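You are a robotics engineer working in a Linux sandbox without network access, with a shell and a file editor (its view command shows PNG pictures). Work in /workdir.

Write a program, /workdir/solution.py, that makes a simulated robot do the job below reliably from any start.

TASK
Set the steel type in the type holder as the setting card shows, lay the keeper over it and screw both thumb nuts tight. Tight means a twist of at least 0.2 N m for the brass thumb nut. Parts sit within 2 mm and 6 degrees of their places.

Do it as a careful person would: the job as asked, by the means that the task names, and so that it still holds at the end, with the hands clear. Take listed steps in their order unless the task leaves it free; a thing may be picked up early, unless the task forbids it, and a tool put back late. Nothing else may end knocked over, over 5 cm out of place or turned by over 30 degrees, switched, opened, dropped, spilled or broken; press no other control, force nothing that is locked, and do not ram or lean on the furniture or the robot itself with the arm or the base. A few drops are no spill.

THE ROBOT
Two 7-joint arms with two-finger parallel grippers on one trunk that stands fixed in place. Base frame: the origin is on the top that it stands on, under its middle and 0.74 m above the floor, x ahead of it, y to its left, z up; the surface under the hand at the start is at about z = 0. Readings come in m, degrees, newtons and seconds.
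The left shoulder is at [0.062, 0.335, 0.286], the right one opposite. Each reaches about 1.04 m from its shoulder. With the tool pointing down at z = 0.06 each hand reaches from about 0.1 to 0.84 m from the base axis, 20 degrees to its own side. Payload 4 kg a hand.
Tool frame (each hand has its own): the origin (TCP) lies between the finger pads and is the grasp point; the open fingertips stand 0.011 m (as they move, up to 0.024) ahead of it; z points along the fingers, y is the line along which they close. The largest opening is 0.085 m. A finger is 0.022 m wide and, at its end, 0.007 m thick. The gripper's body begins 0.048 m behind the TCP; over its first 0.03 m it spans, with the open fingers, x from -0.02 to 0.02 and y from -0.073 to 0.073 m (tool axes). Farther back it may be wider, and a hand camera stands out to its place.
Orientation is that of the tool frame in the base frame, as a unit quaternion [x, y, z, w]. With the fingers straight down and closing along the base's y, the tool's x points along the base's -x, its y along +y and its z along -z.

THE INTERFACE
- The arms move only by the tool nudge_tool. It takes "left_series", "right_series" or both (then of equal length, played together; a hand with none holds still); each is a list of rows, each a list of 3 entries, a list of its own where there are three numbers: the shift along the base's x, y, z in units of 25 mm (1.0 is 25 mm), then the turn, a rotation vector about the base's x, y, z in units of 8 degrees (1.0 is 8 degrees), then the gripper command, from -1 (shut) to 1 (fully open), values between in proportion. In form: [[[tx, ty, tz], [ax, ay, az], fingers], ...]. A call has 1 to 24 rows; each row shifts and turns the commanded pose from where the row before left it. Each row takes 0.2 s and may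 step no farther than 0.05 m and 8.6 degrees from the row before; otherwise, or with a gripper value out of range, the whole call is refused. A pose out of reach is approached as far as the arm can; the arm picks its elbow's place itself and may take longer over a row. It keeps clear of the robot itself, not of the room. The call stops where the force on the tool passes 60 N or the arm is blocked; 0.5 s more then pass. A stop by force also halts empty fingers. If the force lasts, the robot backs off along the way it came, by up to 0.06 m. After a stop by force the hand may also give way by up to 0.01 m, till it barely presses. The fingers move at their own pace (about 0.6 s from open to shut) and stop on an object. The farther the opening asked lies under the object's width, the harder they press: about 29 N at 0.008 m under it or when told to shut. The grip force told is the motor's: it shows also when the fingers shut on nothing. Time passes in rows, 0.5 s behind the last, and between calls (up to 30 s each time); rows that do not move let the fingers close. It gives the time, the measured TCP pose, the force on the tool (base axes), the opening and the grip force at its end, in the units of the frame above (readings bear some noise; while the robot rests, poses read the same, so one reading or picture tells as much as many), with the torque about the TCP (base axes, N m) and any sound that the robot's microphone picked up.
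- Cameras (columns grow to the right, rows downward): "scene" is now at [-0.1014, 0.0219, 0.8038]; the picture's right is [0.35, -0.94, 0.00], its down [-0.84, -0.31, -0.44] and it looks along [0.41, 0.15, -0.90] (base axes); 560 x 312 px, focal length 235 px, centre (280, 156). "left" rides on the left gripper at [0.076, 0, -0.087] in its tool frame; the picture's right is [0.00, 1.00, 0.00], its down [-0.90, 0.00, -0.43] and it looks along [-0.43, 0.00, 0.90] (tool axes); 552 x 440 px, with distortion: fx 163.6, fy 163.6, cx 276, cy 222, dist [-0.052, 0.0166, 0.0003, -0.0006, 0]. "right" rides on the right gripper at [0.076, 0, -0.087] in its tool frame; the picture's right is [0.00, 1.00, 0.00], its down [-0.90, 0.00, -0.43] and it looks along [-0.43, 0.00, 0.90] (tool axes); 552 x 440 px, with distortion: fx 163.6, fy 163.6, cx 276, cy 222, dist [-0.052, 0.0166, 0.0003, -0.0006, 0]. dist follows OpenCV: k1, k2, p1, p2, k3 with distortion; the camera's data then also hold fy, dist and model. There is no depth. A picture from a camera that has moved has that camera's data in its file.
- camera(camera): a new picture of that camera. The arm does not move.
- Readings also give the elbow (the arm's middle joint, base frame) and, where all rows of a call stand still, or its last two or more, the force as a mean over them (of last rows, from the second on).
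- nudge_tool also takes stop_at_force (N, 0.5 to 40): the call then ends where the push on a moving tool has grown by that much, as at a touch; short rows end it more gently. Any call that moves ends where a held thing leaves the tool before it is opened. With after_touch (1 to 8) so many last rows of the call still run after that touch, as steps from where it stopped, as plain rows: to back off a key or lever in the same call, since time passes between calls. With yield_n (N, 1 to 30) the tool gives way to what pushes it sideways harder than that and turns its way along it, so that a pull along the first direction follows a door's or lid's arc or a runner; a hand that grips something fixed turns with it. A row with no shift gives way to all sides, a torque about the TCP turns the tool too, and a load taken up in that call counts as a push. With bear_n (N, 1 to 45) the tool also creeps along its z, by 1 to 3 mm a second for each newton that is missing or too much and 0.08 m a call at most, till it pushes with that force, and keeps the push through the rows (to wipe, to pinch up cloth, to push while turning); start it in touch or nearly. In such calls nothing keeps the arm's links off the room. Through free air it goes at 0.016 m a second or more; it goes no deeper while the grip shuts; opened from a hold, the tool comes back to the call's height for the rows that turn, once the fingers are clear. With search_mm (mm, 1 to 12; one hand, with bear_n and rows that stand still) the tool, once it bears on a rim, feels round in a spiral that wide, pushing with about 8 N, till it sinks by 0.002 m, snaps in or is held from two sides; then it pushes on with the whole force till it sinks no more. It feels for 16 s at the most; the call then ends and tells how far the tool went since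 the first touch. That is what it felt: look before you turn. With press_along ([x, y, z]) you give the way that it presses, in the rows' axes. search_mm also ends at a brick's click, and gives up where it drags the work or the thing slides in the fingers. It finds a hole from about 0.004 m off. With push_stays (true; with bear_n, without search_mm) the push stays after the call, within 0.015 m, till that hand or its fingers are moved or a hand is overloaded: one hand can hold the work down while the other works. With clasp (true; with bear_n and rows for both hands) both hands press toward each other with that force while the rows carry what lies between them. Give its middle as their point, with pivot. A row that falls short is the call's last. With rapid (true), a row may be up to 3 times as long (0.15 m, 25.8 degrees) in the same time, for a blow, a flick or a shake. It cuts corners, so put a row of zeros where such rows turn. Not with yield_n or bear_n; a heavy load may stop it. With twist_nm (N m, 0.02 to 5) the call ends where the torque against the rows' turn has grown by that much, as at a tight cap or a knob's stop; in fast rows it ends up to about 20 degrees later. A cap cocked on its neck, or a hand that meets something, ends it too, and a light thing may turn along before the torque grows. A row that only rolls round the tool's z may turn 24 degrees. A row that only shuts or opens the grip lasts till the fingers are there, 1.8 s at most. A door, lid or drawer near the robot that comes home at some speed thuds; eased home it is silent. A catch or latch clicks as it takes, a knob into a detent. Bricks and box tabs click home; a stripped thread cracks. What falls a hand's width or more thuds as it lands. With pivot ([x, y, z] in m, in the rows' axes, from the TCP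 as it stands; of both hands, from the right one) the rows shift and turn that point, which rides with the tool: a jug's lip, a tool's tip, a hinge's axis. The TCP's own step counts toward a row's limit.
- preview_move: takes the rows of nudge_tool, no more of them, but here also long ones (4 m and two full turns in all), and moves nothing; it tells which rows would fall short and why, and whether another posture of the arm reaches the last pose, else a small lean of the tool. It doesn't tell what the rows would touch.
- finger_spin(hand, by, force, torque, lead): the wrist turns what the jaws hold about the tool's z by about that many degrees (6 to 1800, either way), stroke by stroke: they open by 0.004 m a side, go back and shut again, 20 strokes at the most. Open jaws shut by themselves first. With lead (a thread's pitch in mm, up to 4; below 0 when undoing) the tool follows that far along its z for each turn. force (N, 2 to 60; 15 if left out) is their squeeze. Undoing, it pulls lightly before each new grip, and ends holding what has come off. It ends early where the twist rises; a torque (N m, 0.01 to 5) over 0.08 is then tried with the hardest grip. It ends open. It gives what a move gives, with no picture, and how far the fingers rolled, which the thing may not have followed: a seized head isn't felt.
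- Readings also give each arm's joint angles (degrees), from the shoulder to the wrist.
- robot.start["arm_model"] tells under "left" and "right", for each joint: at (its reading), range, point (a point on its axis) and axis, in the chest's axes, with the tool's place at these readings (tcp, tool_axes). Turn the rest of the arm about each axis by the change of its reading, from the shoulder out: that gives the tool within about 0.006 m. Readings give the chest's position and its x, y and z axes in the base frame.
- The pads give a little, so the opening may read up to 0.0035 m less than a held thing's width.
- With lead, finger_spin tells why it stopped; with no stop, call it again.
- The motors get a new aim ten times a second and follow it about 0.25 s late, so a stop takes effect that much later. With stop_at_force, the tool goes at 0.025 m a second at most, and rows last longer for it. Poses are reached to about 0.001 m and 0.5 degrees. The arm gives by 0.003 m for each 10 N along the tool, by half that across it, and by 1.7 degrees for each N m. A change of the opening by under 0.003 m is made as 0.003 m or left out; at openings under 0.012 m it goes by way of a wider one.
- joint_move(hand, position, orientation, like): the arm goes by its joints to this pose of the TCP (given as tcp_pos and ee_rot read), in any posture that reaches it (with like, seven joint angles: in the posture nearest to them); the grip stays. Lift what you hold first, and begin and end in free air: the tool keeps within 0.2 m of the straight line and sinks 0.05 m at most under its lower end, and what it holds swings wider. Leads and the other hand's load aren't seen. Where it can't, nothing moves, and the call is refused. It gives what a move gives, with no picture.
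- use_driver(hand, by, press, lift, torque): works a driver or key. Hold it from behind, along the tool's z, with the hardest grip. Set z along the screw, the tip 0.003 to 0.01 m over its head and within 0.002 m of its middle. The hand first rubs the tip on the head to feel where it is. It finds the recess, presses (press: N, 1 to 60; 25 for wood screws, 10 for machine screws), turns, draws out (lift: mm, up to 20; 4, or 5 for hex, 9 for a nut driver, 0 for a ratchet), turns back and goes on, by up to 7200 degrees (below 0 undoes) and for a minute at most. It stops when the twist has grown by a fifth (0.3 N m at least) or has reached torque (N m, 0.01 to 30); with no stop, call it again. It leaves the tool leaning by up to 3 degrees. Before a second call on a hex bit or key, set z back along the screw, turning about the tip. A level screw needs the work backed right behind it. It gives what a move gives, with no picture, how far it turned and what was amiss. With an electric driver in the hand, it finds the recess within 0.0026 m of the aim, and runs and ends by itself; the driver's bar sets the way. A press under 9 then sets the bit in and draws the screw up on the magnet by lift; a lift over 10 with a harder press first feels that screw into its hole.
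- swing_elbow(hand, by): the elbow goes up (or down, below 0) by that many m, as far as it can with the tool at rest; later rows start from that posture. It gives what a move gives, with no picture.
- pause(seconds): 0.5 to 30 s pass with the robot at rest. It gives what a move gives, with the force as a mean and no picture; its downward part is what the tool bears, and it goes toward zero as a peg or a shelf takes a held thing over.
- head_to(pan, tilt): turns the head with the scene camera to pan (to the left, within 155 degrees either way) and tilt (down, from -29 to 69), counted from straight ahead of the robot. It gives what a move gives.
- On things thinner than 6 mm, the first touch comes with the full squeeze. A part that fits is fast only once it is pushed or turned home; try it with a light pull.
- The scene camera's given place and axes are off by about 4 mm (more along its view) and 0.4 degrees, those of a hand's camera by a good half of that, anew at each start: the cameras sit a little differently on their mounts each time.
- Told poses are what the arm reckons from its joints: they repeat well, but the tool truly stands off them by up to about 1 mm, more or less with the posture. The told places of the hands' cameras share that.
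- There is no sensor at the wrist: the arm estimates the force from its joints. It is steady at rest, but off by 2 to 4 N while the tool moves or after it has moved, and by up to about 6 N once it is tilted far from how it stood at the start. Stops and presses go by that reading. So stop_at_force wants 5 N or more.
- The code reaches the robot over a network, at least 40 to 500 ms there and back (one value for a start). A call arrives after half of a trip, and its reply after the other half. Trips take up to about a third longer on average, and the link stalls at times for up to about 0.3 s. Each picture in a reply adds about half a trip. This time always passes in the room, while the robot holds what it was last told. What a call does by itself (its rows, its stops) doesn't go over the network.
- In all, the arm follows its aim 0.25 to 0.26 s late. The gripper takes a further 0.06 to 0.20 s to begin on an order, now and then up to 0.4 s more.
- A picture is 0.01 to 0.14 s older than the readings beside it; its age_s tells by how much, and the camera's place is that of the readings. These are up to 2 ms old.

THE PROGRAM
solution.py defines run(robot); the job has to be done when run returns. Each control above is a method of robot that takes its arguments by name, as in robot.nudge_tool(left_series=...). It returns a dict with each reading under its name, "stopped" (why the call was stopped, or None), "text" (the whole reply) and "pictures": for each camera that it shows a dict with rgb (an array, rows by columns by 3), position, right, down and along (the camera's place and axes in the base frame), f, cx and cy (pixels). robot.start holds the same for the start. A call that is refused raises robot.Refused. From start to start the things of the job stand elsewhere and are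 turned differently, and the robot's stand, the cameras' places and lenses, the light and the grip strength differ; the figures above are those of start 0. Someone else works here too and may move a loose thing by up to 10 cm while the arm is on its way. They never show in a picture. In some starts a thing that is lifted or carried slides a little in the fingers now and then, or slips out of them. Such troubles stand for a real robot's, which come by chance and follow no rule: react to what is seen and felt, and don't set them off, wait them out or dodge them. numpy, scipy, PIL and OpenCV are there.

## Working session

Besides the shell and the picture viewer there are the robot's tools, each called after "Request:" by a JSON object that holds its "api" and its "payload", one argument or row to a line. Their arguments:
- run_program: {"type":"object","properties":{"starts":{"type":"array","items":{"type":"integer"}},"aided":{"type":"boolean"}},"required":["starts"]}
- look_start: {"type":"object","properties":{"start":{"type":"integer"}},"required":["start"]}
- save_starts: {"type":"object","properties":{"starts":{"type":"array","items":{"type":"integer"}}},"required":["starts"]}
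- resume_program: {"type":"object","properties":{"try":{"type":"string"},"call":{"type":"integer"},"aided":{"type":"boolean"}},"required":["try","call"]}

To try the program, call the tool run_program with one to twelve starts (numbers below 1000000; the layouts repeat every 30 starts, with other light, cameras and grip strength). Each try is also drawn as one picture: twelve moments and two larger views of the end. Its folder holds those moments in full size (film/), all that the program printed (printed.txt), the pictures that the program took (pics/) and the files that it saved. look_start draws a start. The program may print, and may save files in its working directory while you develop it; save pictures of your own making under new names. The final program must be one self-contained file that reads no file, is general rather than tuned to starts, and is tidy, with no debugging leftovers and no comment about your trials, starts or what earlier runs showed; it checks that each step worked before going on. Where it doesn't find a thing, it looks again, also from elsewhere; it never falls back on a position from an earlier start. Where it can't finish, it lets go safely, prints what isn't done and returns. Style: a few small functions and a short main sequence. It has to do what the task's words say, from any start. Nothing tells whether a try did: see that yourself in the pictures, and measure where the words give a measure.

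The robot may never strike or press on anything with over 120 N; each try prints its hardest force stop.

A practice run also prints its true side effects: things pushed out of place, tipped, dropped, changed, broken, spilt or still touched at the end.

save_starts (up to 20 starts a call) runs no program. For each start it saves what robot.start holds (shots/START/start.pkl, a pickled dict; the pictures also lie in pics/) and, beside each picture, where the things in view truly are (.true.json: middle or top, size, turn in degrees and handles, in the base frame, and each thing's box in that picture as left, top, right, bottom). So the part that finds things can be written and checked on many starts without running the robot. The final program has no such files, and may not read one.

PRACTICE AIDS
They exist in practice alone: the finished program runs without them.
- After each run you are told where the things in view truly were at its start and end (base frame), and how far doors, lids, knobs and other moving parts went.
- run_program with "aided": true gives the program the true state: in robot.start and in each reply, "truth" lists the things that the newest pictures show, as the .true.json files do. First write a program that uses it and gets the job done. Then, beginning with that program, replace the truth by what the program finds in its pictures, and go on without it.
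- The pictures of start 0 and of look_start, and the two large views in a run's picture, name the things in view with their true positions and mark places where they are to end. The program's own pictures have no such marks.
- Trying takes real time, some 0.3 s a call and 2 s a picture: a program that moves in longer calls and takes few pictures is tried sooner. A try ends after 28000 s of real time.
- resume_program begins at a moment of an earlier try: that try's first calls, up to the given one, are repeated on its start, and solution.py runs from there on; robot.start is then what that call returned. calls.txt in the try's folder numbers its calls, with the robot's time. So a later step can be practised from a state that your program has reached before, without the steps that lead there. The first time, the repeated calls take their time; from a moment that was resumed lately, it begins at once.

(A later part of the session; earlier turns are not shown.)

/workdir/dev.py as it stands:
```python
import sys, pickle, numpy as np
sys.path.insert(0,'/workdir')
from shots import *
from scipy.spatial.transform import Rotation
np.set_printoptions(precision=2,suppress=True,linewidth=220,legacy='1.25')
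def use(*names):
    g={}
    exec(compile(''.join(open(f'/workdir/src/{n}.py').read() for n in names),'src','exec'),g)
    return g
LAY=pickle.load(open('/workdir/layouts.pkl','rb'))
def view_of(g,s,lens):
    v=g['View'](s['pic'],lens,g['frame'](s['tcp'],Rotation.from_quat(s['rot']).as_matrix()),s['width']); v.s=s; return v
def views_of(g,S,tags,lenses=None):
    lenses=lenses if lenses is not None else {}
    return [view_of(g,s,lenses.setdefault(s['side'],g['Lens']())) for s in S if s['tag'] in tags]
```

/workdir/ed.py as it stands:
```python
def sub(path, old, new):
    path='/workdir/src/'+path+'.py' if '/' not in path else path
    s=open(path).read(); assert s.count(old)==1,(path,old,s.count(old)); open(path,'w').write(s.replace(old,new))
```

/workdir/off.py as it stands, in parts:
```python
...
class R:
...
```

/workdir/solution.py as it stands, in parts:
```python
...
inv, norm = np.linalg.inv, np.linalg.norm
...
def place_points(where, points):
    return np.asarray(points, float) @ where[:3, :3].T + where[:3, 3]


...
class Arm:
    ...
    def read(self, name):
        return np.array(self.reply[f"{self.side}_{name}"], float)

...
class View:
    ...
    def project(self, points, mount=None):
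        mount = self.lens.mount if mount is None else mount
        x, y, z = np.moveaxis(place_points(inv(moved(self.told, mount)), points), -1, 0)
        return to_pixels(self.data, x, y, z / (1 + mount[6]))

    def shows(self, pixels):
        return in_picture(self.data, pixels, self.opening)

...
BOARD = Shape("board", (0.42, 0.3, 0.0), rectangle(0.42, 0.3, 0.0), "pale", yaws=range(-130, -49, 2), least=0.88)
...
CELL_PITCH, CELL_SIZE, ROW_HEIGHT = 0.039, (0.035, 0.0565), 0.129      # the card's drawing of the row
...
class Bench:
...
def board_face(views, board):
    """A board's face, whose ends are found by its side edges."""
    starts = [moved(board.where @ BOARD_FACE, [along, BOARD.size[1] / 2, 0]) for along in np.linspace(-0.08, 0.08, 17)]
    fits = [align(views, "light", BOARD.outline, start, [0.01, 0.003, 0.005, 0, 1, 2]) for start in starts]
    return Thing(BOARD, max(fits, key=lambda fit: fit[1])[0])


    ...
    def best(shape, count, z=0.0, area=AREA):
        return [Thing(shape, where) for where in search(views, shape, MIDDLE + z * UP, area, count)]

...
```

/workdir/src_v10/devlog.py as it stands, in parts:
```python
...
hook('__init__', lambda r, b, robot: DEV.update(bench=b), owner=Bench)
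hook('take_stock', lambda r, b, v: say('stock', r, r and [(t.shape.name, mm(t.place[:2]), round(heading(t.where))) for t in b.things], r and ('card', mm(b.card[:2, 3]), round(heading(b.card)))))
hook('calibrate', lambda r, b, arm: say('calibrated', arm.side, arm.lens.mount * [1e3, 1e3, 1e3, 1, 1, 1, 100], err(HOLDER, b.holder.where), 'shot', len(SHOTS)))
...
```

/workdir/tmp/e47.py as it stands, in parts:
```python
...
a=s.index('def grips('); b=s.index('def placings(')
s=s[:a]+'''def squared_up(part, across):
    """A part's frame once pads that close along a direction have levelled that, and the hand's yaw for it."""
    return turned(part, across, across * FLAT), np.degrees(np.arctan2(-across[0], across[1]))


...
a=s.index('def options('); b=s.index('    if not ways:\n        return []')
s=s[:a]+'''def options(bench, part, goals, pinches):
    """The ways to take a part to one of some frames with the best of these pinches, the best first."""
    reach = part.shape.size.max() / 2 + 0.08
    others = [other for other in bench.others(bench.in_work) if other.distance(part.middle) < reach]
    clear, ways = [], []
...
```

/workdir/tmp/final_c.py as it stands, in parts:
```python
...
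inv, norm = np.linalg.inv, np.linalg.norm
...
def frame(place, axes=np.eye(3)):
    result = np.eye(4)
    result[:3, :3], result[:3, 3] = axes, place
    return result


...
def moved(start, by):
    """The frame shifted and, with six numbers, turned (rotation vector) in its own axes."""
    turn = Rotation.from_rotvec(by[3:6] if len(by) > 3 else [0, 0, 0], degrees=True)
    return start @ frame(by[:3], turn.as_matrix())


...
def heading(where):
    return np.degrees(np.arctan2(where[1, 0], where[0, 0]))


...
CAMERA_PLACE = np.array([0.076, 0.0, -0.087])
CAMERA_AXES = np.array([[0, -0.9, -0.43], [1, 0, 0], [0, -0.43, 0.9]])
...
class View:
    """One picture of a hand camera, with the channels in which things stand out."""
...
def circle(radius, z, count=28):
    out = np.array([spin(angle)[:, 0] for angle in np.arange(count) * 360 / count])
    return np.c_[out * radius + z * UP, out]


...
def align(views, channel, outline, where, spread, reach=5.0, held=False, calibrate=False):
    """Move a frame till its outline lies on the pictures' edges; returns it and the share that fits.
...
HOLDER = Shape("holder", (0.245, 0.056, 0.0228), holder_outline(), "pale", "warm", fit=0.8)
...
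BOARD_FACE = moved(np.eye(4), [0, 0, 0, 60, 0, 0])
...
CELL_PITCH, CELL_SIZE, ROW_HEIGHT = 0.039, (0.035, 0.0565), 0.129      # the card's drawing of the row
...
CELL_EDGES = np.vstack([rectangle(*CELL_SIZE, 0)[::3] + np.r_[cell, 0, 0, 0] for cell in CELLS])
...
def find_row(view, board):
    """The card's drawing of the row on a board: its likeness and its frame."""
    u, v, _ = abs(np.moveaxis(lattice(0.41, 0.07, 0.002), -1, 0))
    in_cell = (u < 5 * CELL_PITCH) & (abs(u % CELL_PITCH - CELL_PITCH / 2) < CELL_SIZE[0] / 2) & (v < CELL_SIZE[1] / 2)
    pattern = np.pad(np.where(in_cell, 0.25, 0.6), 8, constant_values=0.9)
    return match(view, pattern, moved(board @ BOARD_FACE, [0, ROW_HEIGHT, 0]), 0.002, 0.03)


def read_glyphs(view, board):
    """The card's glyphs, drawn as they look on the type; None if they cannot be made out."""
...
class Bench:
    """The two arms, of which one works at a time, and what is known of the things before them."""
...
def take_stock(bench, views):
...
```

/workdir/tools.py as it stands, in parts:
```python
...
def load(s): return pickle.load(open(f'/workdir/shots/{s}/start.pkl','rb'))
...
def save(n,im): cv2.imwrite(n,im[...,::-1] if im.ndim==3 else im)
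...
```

View /workdir/tmp/lines.png

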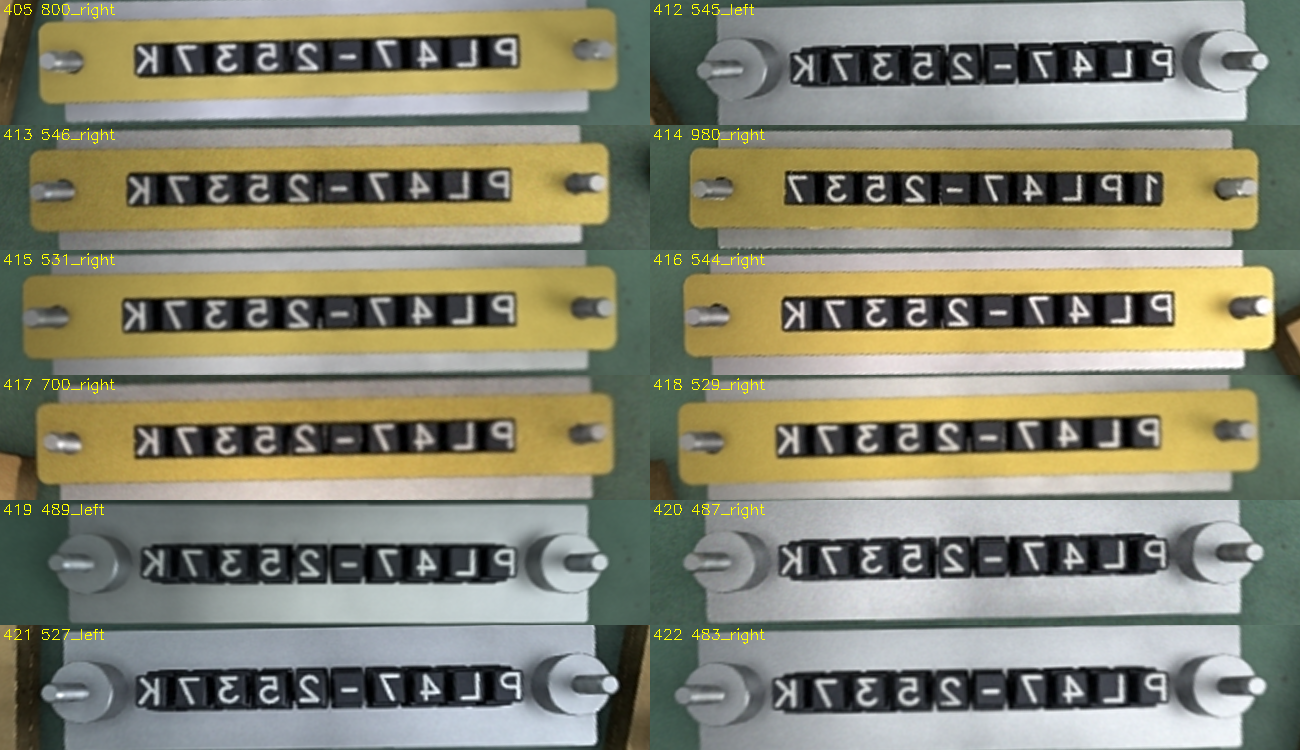

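View /workdir/tmp/m414.png

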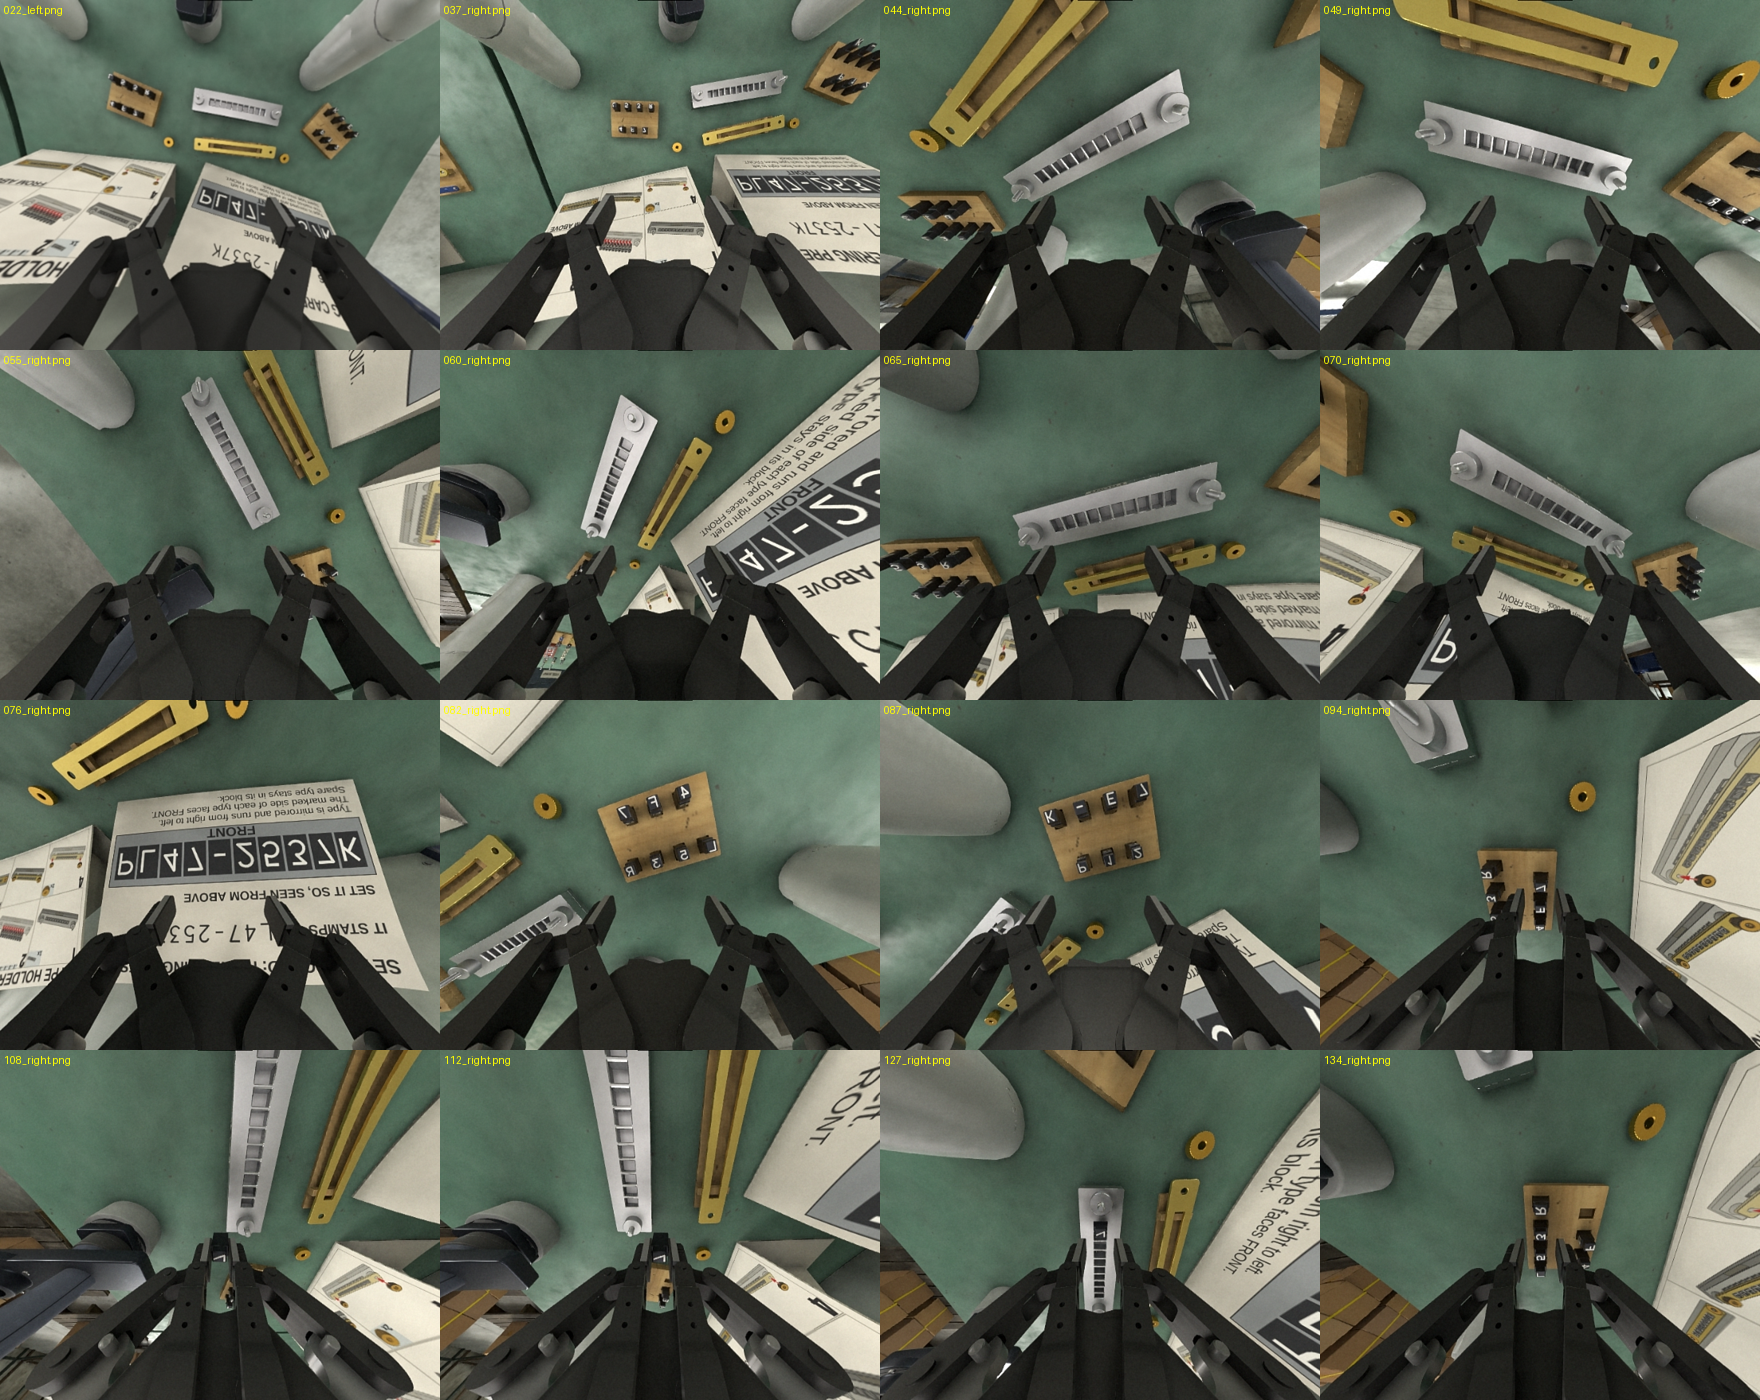

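```bash
cd /workdir && cat > tmp/r414.py <<'EOF'
from off import *
import json, glob, pickle
from PIL import Image
np.set_printoptions(precision=3,suppress=True,linewidth=200)
def view(d,n,lens,w=0.085):
    p=json.load(open(f'{d}/pics/{n}.json')); p['rgb']=np.array(Image.open(f'{d}/pics/{n}.png').convert('RGB'))
    told=frame(p['position'],np.array([p[k] for k in ('right','down','along')]).T)
    return View(p,lens,told@inv(frame(CAMERA_PLACE,CAMERA_AXES)),w)
if __name__=='__main__':
    d='runs/070_start414'
    b=Bench(R(24)); L,Rr=b.arms
    print(take_stock(b,[view(d,'022_left',L.lens),view(d,'037_right',Rr.lens)]))
    print('card',b.card[:3,3],heading(b.card),[(f.place,heading(f.where)) for f in b.faces])
    V=[view(d,f'{n:03d}_right',Rr.lens) for n in (44,49,55,60,65,70)]
    where=b.holder.where
    for reach in (8.,3.): where,fit=align(V,'warm',HOLDER.outline,where,[.01,.01,0,0,0,3],reach,calibrate=True)
    v=view(d,'076_right',Rr.lens)
    like,rough=find_row(v,b.card); base=moved(b.card@BOARD_FACE,[0,ROW_HEIGHT,0]); print(like,(inv(base)@rough)[:3,3])
    for along in np.linspace(-.08,.08,33):
        row,fit=align([v],"dark",CELL_EDGES,moved(rough,[along,0,0]),[.005,.005,.005,2,2,1],3.0)
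        print(round(along,3),(inv(base)@row)[:3,3],round(fit,2))
    G=read_glyphs(v,b.card); cv2.imwrite('tmp/g414.png',cv2.resize(np.hstack(G),None,fx=2,fy=2))
EOF
./py tmp/r414.py; ls runs | grep -E "^0(46|69|70|67|6[0-6]|5[0-9])" | wc -l; ls runs | wc -l
```

```text
True
card [0.392 0.266 0.   ] -100.0 [(array([ 0.469, -0.232,  0.134]), -86.7984199610158), (array([0.47 , 0.258, 0.134]), -99.54941733477327)]
0.47349128127098083 [0.03  0.004 0.   ]
-0.08 [-0.047  0.002 -0.001] 0.9
-0.075 [-0.047  0.002 -0.001] 0.9
-0.07 [-0.037  0.003 -0.001] 0.45
-0.065 [-0.034  0.003  0.   ] 0.46
-0.06 [-0.028  0.003  0.002] 0.42
-0.055 [-0.025  0.003  0.001] 0.45
-0.05 [-0.019  0.003 -0.001] 0.56
-0.045 [-0.018  0.003 -0.001] 0.56
-0.04 [-0.008  0.003 -0.002] 1.0
-0.035 [-0.008  0.003 -0.002] 1.0
-0.03 [ 0.002  0.003 -0.001] 0.51
-0.025 [0.005 0.003 0.   ] 0.47
-0.02 [0.012 0.003 0.   ] 0.44
-0.015 [0.018 0.004 0.003] 0.5
-0.01 [0.02  0.003 0.   ] 0.52
-0.005 [0.031 0.003 0.   ] 0.7
0.0 [ 0.031  0.003 -0.002] 0.9
0.005 [0.032 0.004 0.003] 0.64
0.01 [0.042 0.003 0.   ] 0.45
0.015 [ 0.044  0.003 -0.   ] 0.48
0.02 [0.051 0.003 0.   ] 0.39
0.025 [0.057 0.004 0.002] 0.44
0.03 [ 0.059  0.003 -0.   ] 0.48
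0.035 [ 0.07   0.003 -0.002] 0.8
0.04 [ 0.07   0.003 -0.002] 0.8
0.045 [0.076 0.004 0.001] 0.36
0.05 [ 0.083  0.003 -0.001] 0.43
0.055 [ 0.083  0.003 -0.001] 0.44
0.06 [0.091 0.004 0.   ] 0.36
0.065 [ 0.098  0.003 -0.   ] 0.42
0.07 [ 0.098  0.003 -0.   ] 0.43
0.075 [ 0.109  0.003 -0.002] 0.71
0.08 [ 0.109  0.003 -0.002] 0.71
88
258[ WARN:0@3.188] global loadsave.cpp:1063 imwrite_ Unsupported depth image for selected encoder is fallbacked to CV_8U.
```

View /workdir/tmp/g414.png

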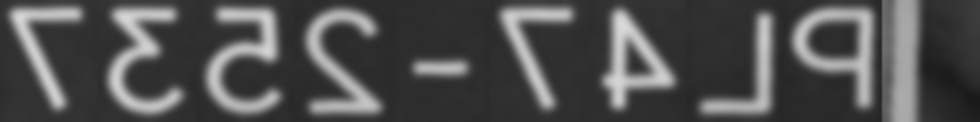

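```bash
cd /workdir && cat > tmp/e93.py <<'EOF'
from ed import sub
sub('glyphs', '''CELL_PITCH, CELL_SIZE, ROW_HEIGHT = 0.039, (0.035, 0.0565), 0.129      # the card's drawing of the row
''', '''CELL_PITCH, CELL_SIZE, ROW_PLACE = 0.039, (0.035, 0.0565), [0, -0.021, 0]      # the card's drawing of the row
''')
sub('glyphs', '''def find_row(view, board):
    """The card's drawing of the row on a board: its likeness and its frame."""
''', '''def find_row(view, face):
    """The card's drawing of the row on a board's face: its likeness and its frame."""
''')
sub('glyphs', '''moved(board @ BOARD_FACE, [0, ROW_HEIGHT, 0]), 0.002, 0.03)''', '''moved(face.where, ROW_PLACE), 0.002, 0.03)''')
sub('glyphs', '''def read_glyphs(view, board):
    """The card's glyphs, drawn as they look on the type; None if they cannot be made out."""
    rough = find_row(view, board)[1]
''', '''def read_glyphs(view, card):
    """The card's glyphs, drawn as they look on the type; None if they cannot be made out.

    A row that is taken one cell too far still fits in nine of its ten cells, so more than that has to fit.
    """
    rough = find_row(view, card)[1]
''')
sub('glyphs', '''np.linspace(-0.025, 0.025, 11))''', '''np.linspace(-0.06, 0.06, 41))''')
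sub('glyphs', '''if fit > 0.8 and''', '''if fit > 0.93 and''')
sub('bench', '''    boards = best(BOARD, 2, area=(0.75, 1.8))
''', '''    faces = [board_face(views, board) for board in best(BOARD, 2, area=(0.75, 1.8))]
''')
sub('bench', '''    likeness = [max(find_row(view, board.where)[0] for view in views) for board in boards]
''', '''    likeness = [max(find_row(view, face)[0] for view in views) for face in faces]
''')
sub('bench', '''    bench.card = boards[int(np.argmax(likeness))].where
''', '''    bench.faces, bench.card = faces, faces[int(np.argmax(likeness))]
''')
sub('bench', '''    bench.faces = [board_face(views, board) for board in boards]
''', '')
sub('bench', '''for face in bench.faces]))''', '''for face in faces]))''')
sub('bench', '''    row = moved(bench.card @ BOARD_FACE, [0, ROW_HEIGHT, 0])
''', '''    row = moved(bench.card.where, ROW_PLACE)
''')
EOF
./py tmp/e93.py && sed -i "s/mm(b.card\[:2, 3\]), round(heading(b.card))/mm(b.card.place), round(heading(b.card.where))/" src/devlog.py && cat > tmp/cards.py <<'EOF'
exec(open('tmp/r414.py').read().split("if __name__")[0])
import os
d='runs/070_start414'; b=Bench(R(24)); L,Rr=b.arms
take_stock(b,[view(d,'022_left',L.lens),view(d,'037_right',Rr.lens)]); REF=read_glyphs(view(d,'076_right',Rr.lens),b.card)
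cv2.imwrite('tmp/g414.png',cv2.resize(np.hstack(REF),None,fx=2,fy=2).astype(np.uint8))
fits=[]; al=g['align']
def spy(*a,**k):
    r=al(*a,**k)
    if a[1]=='dark': fits.append(r)
    return r
g['align']=spy
lk=[]; fr=g['find_row']
def spy2(v,f): r=fr(v,f); lk.append((f,r[0])); return r
g['find_row']=spy2
seen=set(); D=[]
for d in sorted(glob.glob('runs/0*_start*'),reverse=True):
    s=int(d.split('start')[1])
    if s in seen or not os.path.exists(d+'/solution.py') or 'def take_stock' not in open(d+'/solution.py').read() or 'class Patched' in open(d+'/solution.py').read(): continue
    N=sorted([p.split('/')[-1][:-5] for p in glob.glob(d+'/pics/*.json') if not p.split('/')[-1].startswith('000')],key=lambda n:int(n.split('_')[0]))
    if len(N)<9: continue
    seen.add(s); D.append((d,s,N))
for d,s,N in D[int(sys.argv[1])::2]:
    b=Bench(R(s%30)); lens={a.side:a.lens for a in b.arms}
    V=[view(d,n,lens[n.split('_')[1]]) for n in N[:20] if 'scene' not in n]
    for k in (2,4,6):
        lk.clear()
        if take_stock(b,V[:k]): break
    else: print(d,'NO STOCK'); continue
    own=max(l for f,l in lk if f is b.card); other=max([l for f,l in lk if f is not b.card],default=0)
    row=moved(b.card.where,ROW_PLACE); out=[]
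    for v in V[k:]:
        rel=place_points(inv(row),v.origin)
        if norm(rel[:2]-[0,.4*rel[2]])<.16 and rel[2]>.15 and v.shows(v.project(place_points(row,CELL_EDGES[:,:3]))).mean()>.95:
            fits.clear(); G=read_glyphs(v,b.card); w,f=max(fits,key=lambda r:r[1])
            second=max([q for x,q in fits if abs((inv(w)@x)[0,3])>.02],default=0)
            ncc=min(np.corrcoef(x.ravel(),y.ravel())[0,1] for x,y in zip(G,REF)) if G else -1
            out.append(f"fit {f:.3f} second {second:.3f} ncc {ncc:.2f} off {(inv(row)@w)[:3,3]*1000}"); break
    print(d,k,f'card {own:.2f} other {other:.2f}',*out or ['NOVIEW'],flush=True)
EOF
for s in 0 1; do OMP_NUM_THREADS=1 OPENBLAS_NUM_THREADS=1 timeout 570 ./py tmp/cards.py $s > tmp/cards_$s.txt 2>&1 & done; wait; cat tmp/cards_[01].txt | wc -l; echo lowest fit; cat tmp/cards_[01].txt | grep fit | sort -k8 -n | head -6; echo highest second;  cat tmp/cards_[01].txt | grep fit | sort -k10 -n | tail -4; echo lowest ncc; cat tmp/cards_[01].txt | grep fit | sort -k12 -n | head -4; echo card; cat tmp/cards_[01].txt | grep card | sort -k4 -n | head -4; cat tmp/cards_[01].txt | grep card | sort -k6 -n | tail -4; grep -v fit tmp/cards_[01].txt | head -20
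```

```text
126
lowest fit
runs/058_start351 2 card 0.48 other -0.07 fit 0.912 second 0.904 ncc -1.00 off [-43.718   0.662  -6.367]
runs/044_start136 2 card 0.44 other -0.03 fit 0.952 second 0.840 ncc 0.92 off [-0.896  0.367  8.467]
runs/069_start411 2 card 0.50 other -0.08 fit 0.972 second 0.970 ncc -1.00 off [40.964 -3.324  2.139]
runs/044_start140 2 card 0.53 other 0.07 fit 0.996 second 0.904 ncc 0.95 off [-5.359  4.589 -1.024]
runs/027_start23 2 card 0.45 other 0.07 fit 1.000 second 0.904 ncc 0.99 off [-4.278 -3.726 -0.03 ]
runs/029_start18 2 card 0.50 other -0.08 fit 1.000 second 0.904 ncc 0.96 off [-4.086 -2.914 -3.488]
highest second
runs/044_start130 2 card 0.43 other -0.01 fit 1.000 second 0.967 ncc 0.99 off [-2.184 -1.546  2.821]
runs/069_start400 2 card 0.47 other -0.05 fit 1.000 second 0.967 ncc 1.00 off [-2.776 -5.268 -1.698]
runs/069_start411 2 card 0.50 other -0.08 fit 0.972 second 0.970 ncc -1.00 off [40.964 -3.324  2.139]
runs/053_start321 2 card 0.50 other -0.06 fit 1.000 second 1.000 ncc -1.00 off [-0.451  5.842  4.783]
lowest ncc
runs/040_start128 2 card 0.59 other -0.07 fit 1.000 second 0.945 ncc -1.00 off [-5.438 -1.39   1.758]
runs/053_start321 2 card 0.50 other -0.06 fit 1.000 second 1.000 ncc -1.00 off [-0.451  5.842  4.783]
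runs/053_start323 2 card 0.53 other 0.08 fit 1.000 second 0.965 ncc -1.00 off [ 0.596 -5.899  3.624]
runs/058_start351 2 card 0.48 other -0.07 fit 0.912 second 0.904 ncc -1.00 off [-43.718   0.662  -6.367]
card
runs/039_start118 2 card 0.24 other -0.10 fit 1.000 second 0.912 ncc 0.99 off [-3.304  0.75   5.989]
runs/029_start28 2 card 0.27 other -0.04 fit 1.000 second 0.904 ncc 0.97 off [-1.125 -1.281 -3.741]
runs/067_start328 2 card 0.31 other -0.10 fit 1.000 second 0.912 ncc 0.99 off [-2.514  1.493 -0.284]
runs/029_start22 2 card 0.33 other 0.17 fit 1.000 second 0.920 ncc 0.99 off [-12.087   1.569   1.578]
runs/029_start22 2 card 0.33 other 0.17 fit 1.000 second 0.920 ncc 0.99 off [-12.087   1.569   1.578]
runs/039_start112 2 card 0.33 other 0.19 fit 1.000 second 0.908 ncc 1.00 off [-0.238 -4.92  -0.288]
runs/053_start325 2 card 0.48 other 0.19 fit 1.000 second 0.908 ncc 0.96 off [0.521 0.701 3.615]
runs/053_start322 2 card 0.33 other 0.21 fit 1.000 second 0.904 ncc 0.99 off [ 0.196 -5.436 -2.262]
tmp/cards_0.txt:runs/049_start212 NO STOCK
tmp/cards_0.txt:runs/037_start3 2 card 0.42 other 0.05 NOVIEW
tmp/cards_0.txt:runs/037_start1 2 card 0.35 other 0.05 NOVIEW
tmp/cards_0.txt:runs/035_start4 2 card 0.39 other -0.08 NOVIEW
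tmp/cards_0.txt:runs/035_start10 2 card 0.46 other -0.03 NOVIEW
tmp/cards_1.txt:runs/070_start405 2 card 0.45 other -0.03 NOVIEW
tmp/cards_1.txt:runs/037_start15 2 card 0.40 other -0.06 NOVIEW
tmp/cards_1.txt:runs/035_start6 2 card 0.52 other 0.06 NOVIEW
tmp/cards_1.txt:runs/035_start12 2 card 0.43 other -0.01 NOVIEW
```

```bash
cd /workdir && grep -hE "ncc -1|NOVIEW" tmp/cards_[01].txt | awk '{print $1}' > tmp/bad.txt; python3 - <<'EOF'
s=open('/workdir/tmp/cards.py').read()
s=s.replace("D[int(sys.argv[1])::2]","[x for x in D if x[0] in open('tmp/bad.txt').read().split()][int(sys.argv[1])::2]")
s=s.replace("norm(rel[:2]-[0,.4*rel[2]])<.16 and rel[2]>.15 and","rel[2]>.1 and").replace(".mean()>.95",".mean()>.8").replace('''1000}"); break''','''1000} cam {rel.round(2)}\\n   ")''')
open('/workdir/tmp/cards2.py','w').write(s)
EOF
for s in 0 1; do OMP_NUM_THREADS=1 OPENBLAS_NUM_THREADS=1 timeout 570 ./py tmp/cards2.py $s > tmp/cards2_$s.txt 2>&1 & done; wait; cat tmp/cards2_[01].txt | grep -v '^ *$' | cut -c1-170
```

```text
runs/070_start405 2 card 0.45 other -0.03 fit 1.000 second 0.905 ncc 0.96 off [-2.191 -1.214 -4.561] cam [-0.02  0.18  0.14]
runs/058_start351 2 card 0.48 other -0.07 fit 0.996 second 0.991 ncc -1.00 off [-7.836 -1.701 -3.618] cam [-0.01  0.15  0.39]
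    fit 0.912 second 0.904 ncc -1.00 off [-43.718   0.662  -6.367] cam [0.04 0.1  0.17]
runs/053_start321 2 card 0.50 other -0.06 fit 1.000 second 1.000 ncc -1.00 off [-0.451  5.842  4.783] cam [-0.    0.16  0.39]
    fit 1.000 second 0.912 ncc 0.99 off [1.949 6.144 4.287] cam [0.05 0.1  0.18]
runs/037_start3 2 card 0.42 other 0.05 NOVIEW
runs/037_start1 2 card 0.35 other 0.05 NOVIEW
runs/035_start4 2 card 0.39 other -0.08 NOVIEW
runs/035_start10 2 card 0.46 other -0.03 NOVIEW
runs/069_start411 2 card 0.50 other -0.08 fit 0.972 second 0.970 ncc -1.00 off [40.964 -3.324  2.139] cam [-0.01  0.15  0.39]
    fit 1.000 second 0.908 ncc 0.95 off [ 0.413 -2.527  0.936] cam [0.04 0.1  0.17]
runs/053_start323 2 card 0.53 other 0.08 fit 1.000 second 0.965 ncc -1.00 off [ 0.596 -5.899  3.624] cam [-0.02  0.15  0.37]
    fit 1.000 second 0.916 ncc 0.99 off [ 0.103 -2.256  1.039] cam [0.04 0.05 0.2 ]
runs/040_start128 2 card 0.59 other -0.07 fit 1.000 second 0.945 ncc -1.00 off [-5.438 -1.39   1.758] cam [-0.01  0.15  0.37]
    fit 0.976 second 0.872 ncc 0.91 off [-1.712  1.606 -5.801] cam [-0.06  0.1   0.19]
runs/037_start15 2 card 0.40 other -0.06 NOVIEW
runs/035_start6 2 card 0.52 other 0.06 NOVIEW
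runs/035_start12 2 card 0.43 other -0.01 NOVIEW
```

View /workdir/tmp/g414.png

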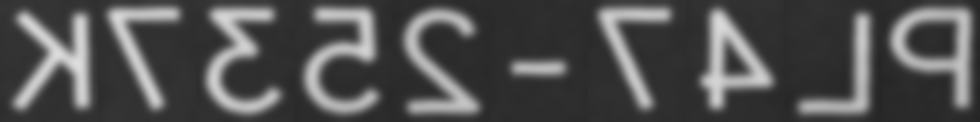

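```bash
cd /workdir && cat > tmp/r351.py <<'EOF'
exec(open('tmp/r414.py').read().split("if __name__")[0])
d='runs/058_start351'
N=sorted([p.split('/')[-1][:-5] for p in glob.glob(d+'/pics/*.json') if not p.split('/')[-1].startswith('000')],key=lambda n:int(n.split('_')[0]))[:14]
b=Bench(R(21)); lens={a.side:a.lens for a in b.arms}; V=[view(d,n,lens[n.split('_')[1]]) for n in N]
take_stock(b,V[:2]); row=moved(b.card.where,ROW_PLACE)
for n,v in zip(N,V):
    if norm(place_points(inv(row),v.origin)-[.04,.1,.17])<.02:
        print(n); like,rough=find_row(v,b.card); print(like,(inv(row)@rough)[:3,3])
        R_=[align([v],"dark",CELL_EDGES,moved(rough,[a,0,0]),[.005,.005,.005,2,2,1],3.0) for a in np.linspace(-.06,.06,41)]
        for w,f in R_:
            if f>.7: print((inv(row)@w)[:3,3],round(f,3),Rotation.from_matrix((inv(row)@w)[:3,:3]).as_rotvec(degrees=True))
        w=min([r for r in R_ if r[1]>.8],key=lambda r:abs((inv(row)@r[0])[0,3]))[0]
        im=cv2.resize(v.data['rgb'][...,::-1],None,fx=2.5,fy=2.5,interpolation=cv2.INTER_CUBIC)
        for p in v.project(place_points(w,CELL_EDGES[:,:3])): cv2.circle(im,tuple(((p+.5)*2.5).astype(int)),1,(0,0,255),-1)
        cv2.imwrite('tmp/c351.png',im[:750]); break
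EOF
./py tmp/r351.py; grep -E "read_glyphs|stock" runs/058_start351/log.txt | cut -c1-200
```

```text
081_right
0.4802270531654358 [-0.02   0.006  0.   ]
[-0.083  0.001 -0.006] 0.812 [-0.334  0.061  0.035]
[-0.083  0.001 -0.006] 0.812 [-0.332  0.063  0.034]
[-0.083  0.001 -0.006] 0.736 [-0.118 -0.078  0.107]
[-0.044  0.001 -0.006] 0.912 [-0.326  0.065  0.035]
[-0.044  0.001 -0.006] 0.912 [-0.327  0.068  0.034]
[-0.005  0.002 -0.003] 0.752 [ 0.765  1.075 -0.416]
[-0.005  0.002 -0.003] 0.744 [ 0.776  1.062 -0.412]
[-0.003  0.003 -0.002] 0.72 [ 1.201 -1.039  0.527]
[-0.003  0.003 -0.002] 0.716 [ 1.217 -1.071  0.536]
[ 0.034  0.001 -0.006] 0.904 [-0.299  0.039  0.047]
[ 0.034  0.001 -0.006] 0.904 [-0.3    0.043  0.045]
[71s 45] stock True [('holder', [242.0, 230.0], -90), ('keeper', [346.0, 202.0], -108), ('type block', [214.0, -42.0], -63), ('type block', [162.0, 514.0], -78), ('nut', [450.0, 118.0], 0), ('nut', [2
[119s 79] read_glyphs False shot 8
[124s 83] read_glyphs True shot 9
```

View /workdir/tmp/c351.png

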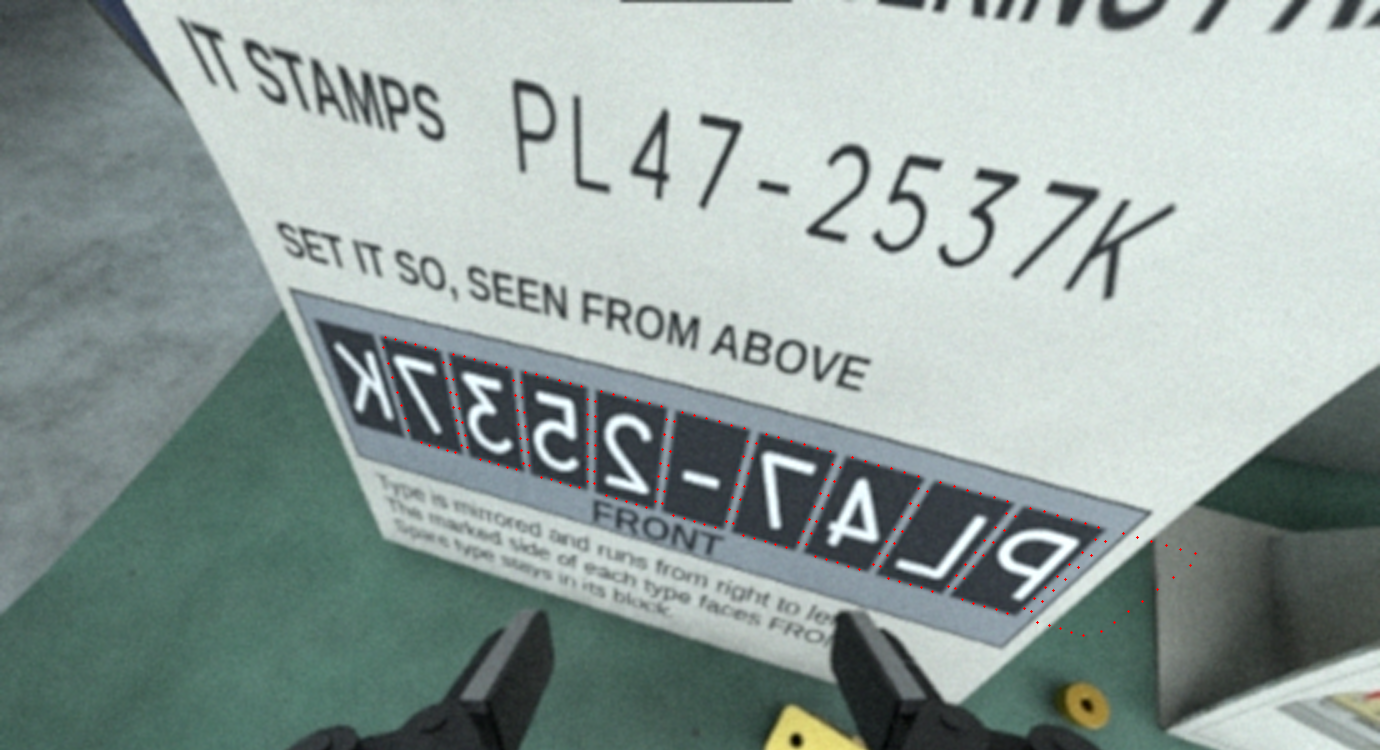

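```bash
cd /workdir && cat > tmp/e94.py <<'EOF'
from ed import sub
sub('glyphs', '''    rough = find_row(view, card)[1]
    row, fit = max((align([view], "dark", CELL_EDGES, moved(rough, [along, 0, 0]), [.005, .005, .005, 2, 2, 1], 3.0)
                    for along in np.linspace(-0.06, 0.06, 41)), key=lambda found: found[1])
''', '''    row, fit = find_row(view, card)[1], 0.0
    for shifts in (np.linspace(-1, 1, 27), range(-2, 3)):
        row, fit = max((align([view], "dark", CELL_EDGES, moved(row, [cells * CELL_PITCH, 0, 0]), ROW_SPREAD, 3.0)
                        for cells in shifts), key=lambda found: found[1])
''')
sub('glyphs', '''CARD_TO_TYPE = ''', '''ROW_SPREAD = [0.005, 0.005, 0.005, 2, 2, 1]
CARD_TO_TYPE = ''')
EOF
./py tmp/e94.py; sed -i 's/norm(rel\[:2\]-\[0,.4\*rel\[2\]\])<.16 and rel\[2\]>.15 and/norm(rel[:2]-[0,.4*rel[2]])<.2 and .12<rel[2]<.33 and/' tmp/cards.py; for s in 0 1; do OMP_NUM_THREADS=1 OPENBLAS_NUM_THREADS=1 timeout 570 ./py tmp/cards.py $s > tmp/cards_$s.txt 2>&1 & done; wait; cat tmp/cards_[01].txt | grep -c fit; echo lowest fit; cat tmp/cards_[01].txt | grep fit | sort -k8 -n | head -5; echo highest second;  cat tmp/cards_[01].txt | grep fit | sort -k10 -n | tail -4; echo lowest ncc; cat tmp/cards_[01].txt | grep fit | sort -k12 -n | head -4;  grep -v fit tmp/cards_[01].txt | head -20
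```

```text
86
lowest fit
runs/040_start128 2 card 0.59 other -0.07 fit 0.988 second 0.900 ncc 0.91 off [-1.736  1.56  -5.891]
runs/044_start140 2 card 0.53 other 0.07 fit 0.996 second 0.904 ncc 0.94 off [-5.359  4.589 -1.024]
runs/027_start23 2 card 0.45 other 0.07 fit 1.000 second 0.904 ncc 0.99 off [-4.278 -3.726 -0.03 ]
runs/029_start18 2 card 0.50 other -0.08 fit 1.000 second 0.904 ncc 0.95 off [-4.086 -2.914 -3.488]
runs/029_start20 2 card 0.56 other 0.08 fit 1.000 second 0.912 ncc 0.96 off [-2.607 -2.377  2.908]
highest second
runs/067_start183 2 card 0.43 other -0.00 fit 1.000 second 0.924 ncc 0.97 off [ 2.603 -7.222  1.933]
runs/067_start312 2 card 0.48 other -0.03 fit 1.000 second 0.924 ncc 0.99 off [-3.664 -1.817  3.479]
runs/034_start7 2 card 0.40 other -0.05 fit 1.000 second 0.928 ncc 1.00 off [-6.187 -6.459  0.414]
runs/069_start410 2 card 0.52 other 0.10 fit 1.000 second 0.928 ncc 0.99 off [-0.571 -0.816  1.218]
lowest ncc
runs/040_start128 2 card 0.59 other -0.07 fit 0.988 second 0.900 ncc 0.91 off [-1.736  1.56  -5.891]
runs/040_start124 2 card 0.41 other -0.09 fit 1.000 second 0.904 ncc 0.94 off [-1.217  0.378  3.588]
runs/044_start140 2 card 0.53 other 0.07 fit 0.996 second 0.904 ncc 0.94 off [-5.359  4.589 -1.024]
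runs/029_start18 2 card 0.50 other -0.08 fit 1.000 second 0.904 ncc 0.95 off [-4.086 -2.914 -3.488]
tmp/cards_0.txt:runs/069_start400 2 card 0.47 other -0.05 NOVIEW
tmp/cards_0.txt:runs/064_start138 2 card 0.47 other -0.08 NOVIEW
tmp/cards_0.txt:runs/049_start212 NO STOCK
tmp/cards_0.txt:runs/046_start218 2 card 0.47 other -0.10 NOVIEW
tmp/cards_0.txt:runs/044_start136 2 card 0.44 other -0.03 NOVIEW
tmp/cards_0.txt:runs/040_start127 2 card 0.40 other -0.05 NOVIEW
tmp/cards_0.txt:runs/039_start115 2 card 0.50 other 0.12 NOVIEW
tmp/cards_0.txt:runs/039_start113 2 card 0.49 other 0.06 NOVIEW
tmp/cards_0.txt:runs/038_start108 2 card 0.48 other -0.08 NOVIEW
tmp/cards_0.txt:runs/038_start106 2 card 0.43 other -0.06 NOVIEW
tmp/cards_0.txt:runs/038_start101 2 card 0.43 other -0.07 NOVIEW
tmp/cards_0.txt:runs/037_start3 2 card 0.42 other 0.05 NOVIEW
tmp/cards_0.txt:runs/037_start1 2 card 0.35 other 0.05 NOVIEW
tmp/cards_0.txt:runs/035_start4 2 card 0.39 other -0.08 NOVIEW
tmp/cards_0.txt:runs/035_start10 2 card 0.46 other -0.03 NOVIEW
tmp/cards_0.txt:runs/033_start11 2 card 0.51 other -0.07 NOVIEW
tmp/cards_1.txt:runs/070_start415 2 card 0.46 other 0.08 NOVIEW
tmp/cards_1.txt:runs/070_start405 2 card 0.45 other -0.03 NOVIEW
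tmp/cards_1.txt:runs/069_start408 2 card 0.42 other -0.08 NOVIEW
tmp/cards_1.txt:runs/069_start406 2 card 0.44 other -0.05 NOVIEW
```

```bash
cd /workdir && sed -i 's/if fit > 0.93 and/if fit > 0.95 and/' src/glyphs.py && grep -hE "NOVIEW" tmp/cards_[01].txt | awk '{print $1}' > tmp/bad.txt; python3 - <<'EOF'
s=open('/workdir/tmp/cards.py').read()
s=s.replace("D[int(sys.argv[1])::2]","[x for x in D if x[0] in open('tmp/bad.txt').read().split()][int(sys.argv[1])::2]")
s=s.replace("norm(rel[:2]-[0,.4*rel[2]])<.2 and .12<rel[2]<.33 and",".08<rel[2]<.33 and norm(rel)<.4 and")
open('/workdir/tmp/cards2.py','w').write(s)
EOF
for s in 0 1; do OMP_NUM_THREADS=1 OPENBLAS_NUM_THREADS=1 timeout 570 ./py tmp/cards2.py $s > tmp/cards2_$s.txt 2>&1 & done; wait; cat tmp/cards2_[01].txt | grep -c fit;  cat tmp/cards2_[01].txt | grep fit | sort -k8 -n | head -3; cat tmp/cards2_[01].txt | grep fit | sort -k10 -n | tail -2; cat tmp/cards2_[01].txt | grep fit | sort -k12 -n | head -3; grep -v fit tmp/cards2_[01].txt; ./build.sh; awk 'length>120{print FILENAME": "FNR}' solution.py; grep -n "ROW_HEIGHT\|BOARD_FACE\|bench.card" solution.py
```

```text
0
tmp/cards2_0.txt:runs/070_start415 2 card 0.46 other 0.08 NOVIEW
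tmp/cards2_0.txt:runs/069_start408 2 card 0.42 other -0.08 NOVIEW
tmp/cards2_0.txt:runs/069_start401 2 card 0.47 other -0.02 NOVIEW
tmp/cards2_0.txt:runs/067_start341 2 card 0.43 other -0.07 NOVIEW
tmp/cards2_0.txt:runs/064_start138 2 card 0.47 other -0.08 NOVIEW
tmp/cards2_0.txt:runs/053_start325 2 card 0.48 other 0.19 NOVIEW
tmp/cards2_0.txt:runs/046_start218 2 card 0.47 other -0.10 NOVIEW
tmp/cards2_0.txt:runs/044_start161 2 card 0.52 other -0.07 NOVIEW
tmp/cards2_0.txt:runs/044_start130 2 card 0.43 other -0.01 NOVIEW
tmp/cards2_0.txt:runs/040_start127 2 card 0.40 other -0.05 NOVIEW
tmp/cards2_0.txt:runs/039_start115 2 card 0.50 other 0.12 NOVIEW
tmp/cards2_0.txt:runs/038_start111 2 card 0.46 other -0.07 NOVIEW
tmp/cards2_0.txt:runs/038_start106 2 card 0.43 other -0.06 NOVIEW
tmp/cards2_0.txt:runs/038_start100 2 card 0.44 other -0.00 NOVIEW
tmp/cards2_0.txt:runs/037_start15 2 card 0.40 other -0.06 NOVIEW
tmp/cards2_0.txt:runs/035_start6 2 card 0.52 other 0.06 NOVIEW
tmp/cards2_0.txt:runs/035_start12 2 card 0.43 other -0.01 NOVIEW
tmp/cards2_0.txt:runs/034_start8 2 card 0.49 other -0.09 NOVIEW
tmp/cards2_0.txt:runs/033_start16 2 card 0.42 other -0.09 NOVIEW
tmp/cards2_0.txt:runs/029_start19 2 card 0.45 other -0.01 NOVIEW
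tmp/cards2_1.txt:runs/070_start405 2 card 0.45 other -0.03 NOVIEW
tmp/cards2_1.txt:runs/069_start406 2 card 0.44 other -0.05 NOVIEW
tmp/cards2_1.txt:runs/069_start400 2 card 0.47 other -0.05 NOVIEW
tmp/cards2_1.txt:runs/064_start345 2 card 0.45 other -0.04 NOVIEW
tmp/cards2_1.txt:runs/058_start355 2 card 0.53 other 0.14 NOVIEW
tmp/cards2_1.txt:runs/053_start315 2 card 0.42 other -0.05 NOVIEW
tmp/cards2_1.txt:runs/046_start217 2 card 0.38 other -0.05 NOVIEW
tmp/cards2_1.txt:runs/044_start136 2 card 0.44 other -0.03 NOVIEW
tmp/cards2_1.txt:runs/040_start131 2 card 0.52 other -0.05 NOVIEW
tmp/cards2_1.txt:runs/040_start126 2 card 0.52 other 0.04 NOVIEW
tmp/cards2_1.txt:runs/039_start113 2 card 0.49 other 0.06 NOVIEW
tmp/cards2_1.txt:runs/038_start108 2 card 0.48 other -0.08 NOVIEW
tmp/cards2_1.txt:runs/038_start101 2 card 0.43 other -0.07 NOVIEW
tmp/cards2_1.txt:runs/037_start3 2 card 0.42 other 0.05 NOVIEW
tmp/cards2_1.txt:runs/037_start1 2 card 0.35 other 0.05 NOVIEW
tmp/cards2_1.txt:runs/035_start4 2 card 0.39 other -0.08 NOVIEW
tmp/cards2_1.txt:runs/035_start10 2 card 0.46 other -0.03 NOVIEW
tmp/cards2_1.txt:runs/033_start21 2 card 0.44 other -0.05 NOVIEW
tmp/cards2_1.txt:runs/033_start11 2 card 0.51 other -0.07 NOVIEW
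1783 solution.py
672:BOARD_FACE = moved(np.eye(4), [0, 0, 0, 60, 0, 0])
912:    starts = [moved(board.where @ BOARD_FACE, [along, BOARD.size[1] / 2, 0]) for along in np.linspace(-0.08, 0.08, 17)]
928:    bench.faces, bench.card = faces, faces[int(np.argmax(likeness))]
987:    row = moved(bench.card.where, ROW_PLACE)
990:        glyphs = read_glyphs(view, bench.card)
```

```bash
cd /workdir && sed -i 's/.08<rel\[2\]<.33 and norm(rel)<.4 and/.3<rel[2] and norm(rel[:2]-[0,.4*rel[2]])<.16 and/' tmp/cards2.py; for s in 0 1; do OMP_NUM_THREADS=1 OPENBLAS_NUM_THREADS=1 timeout 570 ./py tmp/cards2.py $s > tmp/cards2_$s.txt 2>&1 & done; wait; cat tmp/cards2_[01].txt | sort -k8 -n | cut -d' ' -f1,7-12 | column -c 200; ./py - <<'EOF'
import glob
from PIL import Image, ImageDraw
W=Image.new('RGB',(3*552,440))
for i,d in enumerate(['069_start400','069_start411','070_start415']):
    f=sorted(glob.glob(f'runs/{d}/pics/*.png'),key=lambda p:int(p.split('/')[-1].split('_')[0]))
    im=Image.open(f[11]).convert('RGB'); ImageDraw.Draw(im).text((4,4),f[11],fill='red'); W.paste(im,(i*552,0))
W.save('tmp/far.png')
EOF
```

```text
bash: column: command not found
```

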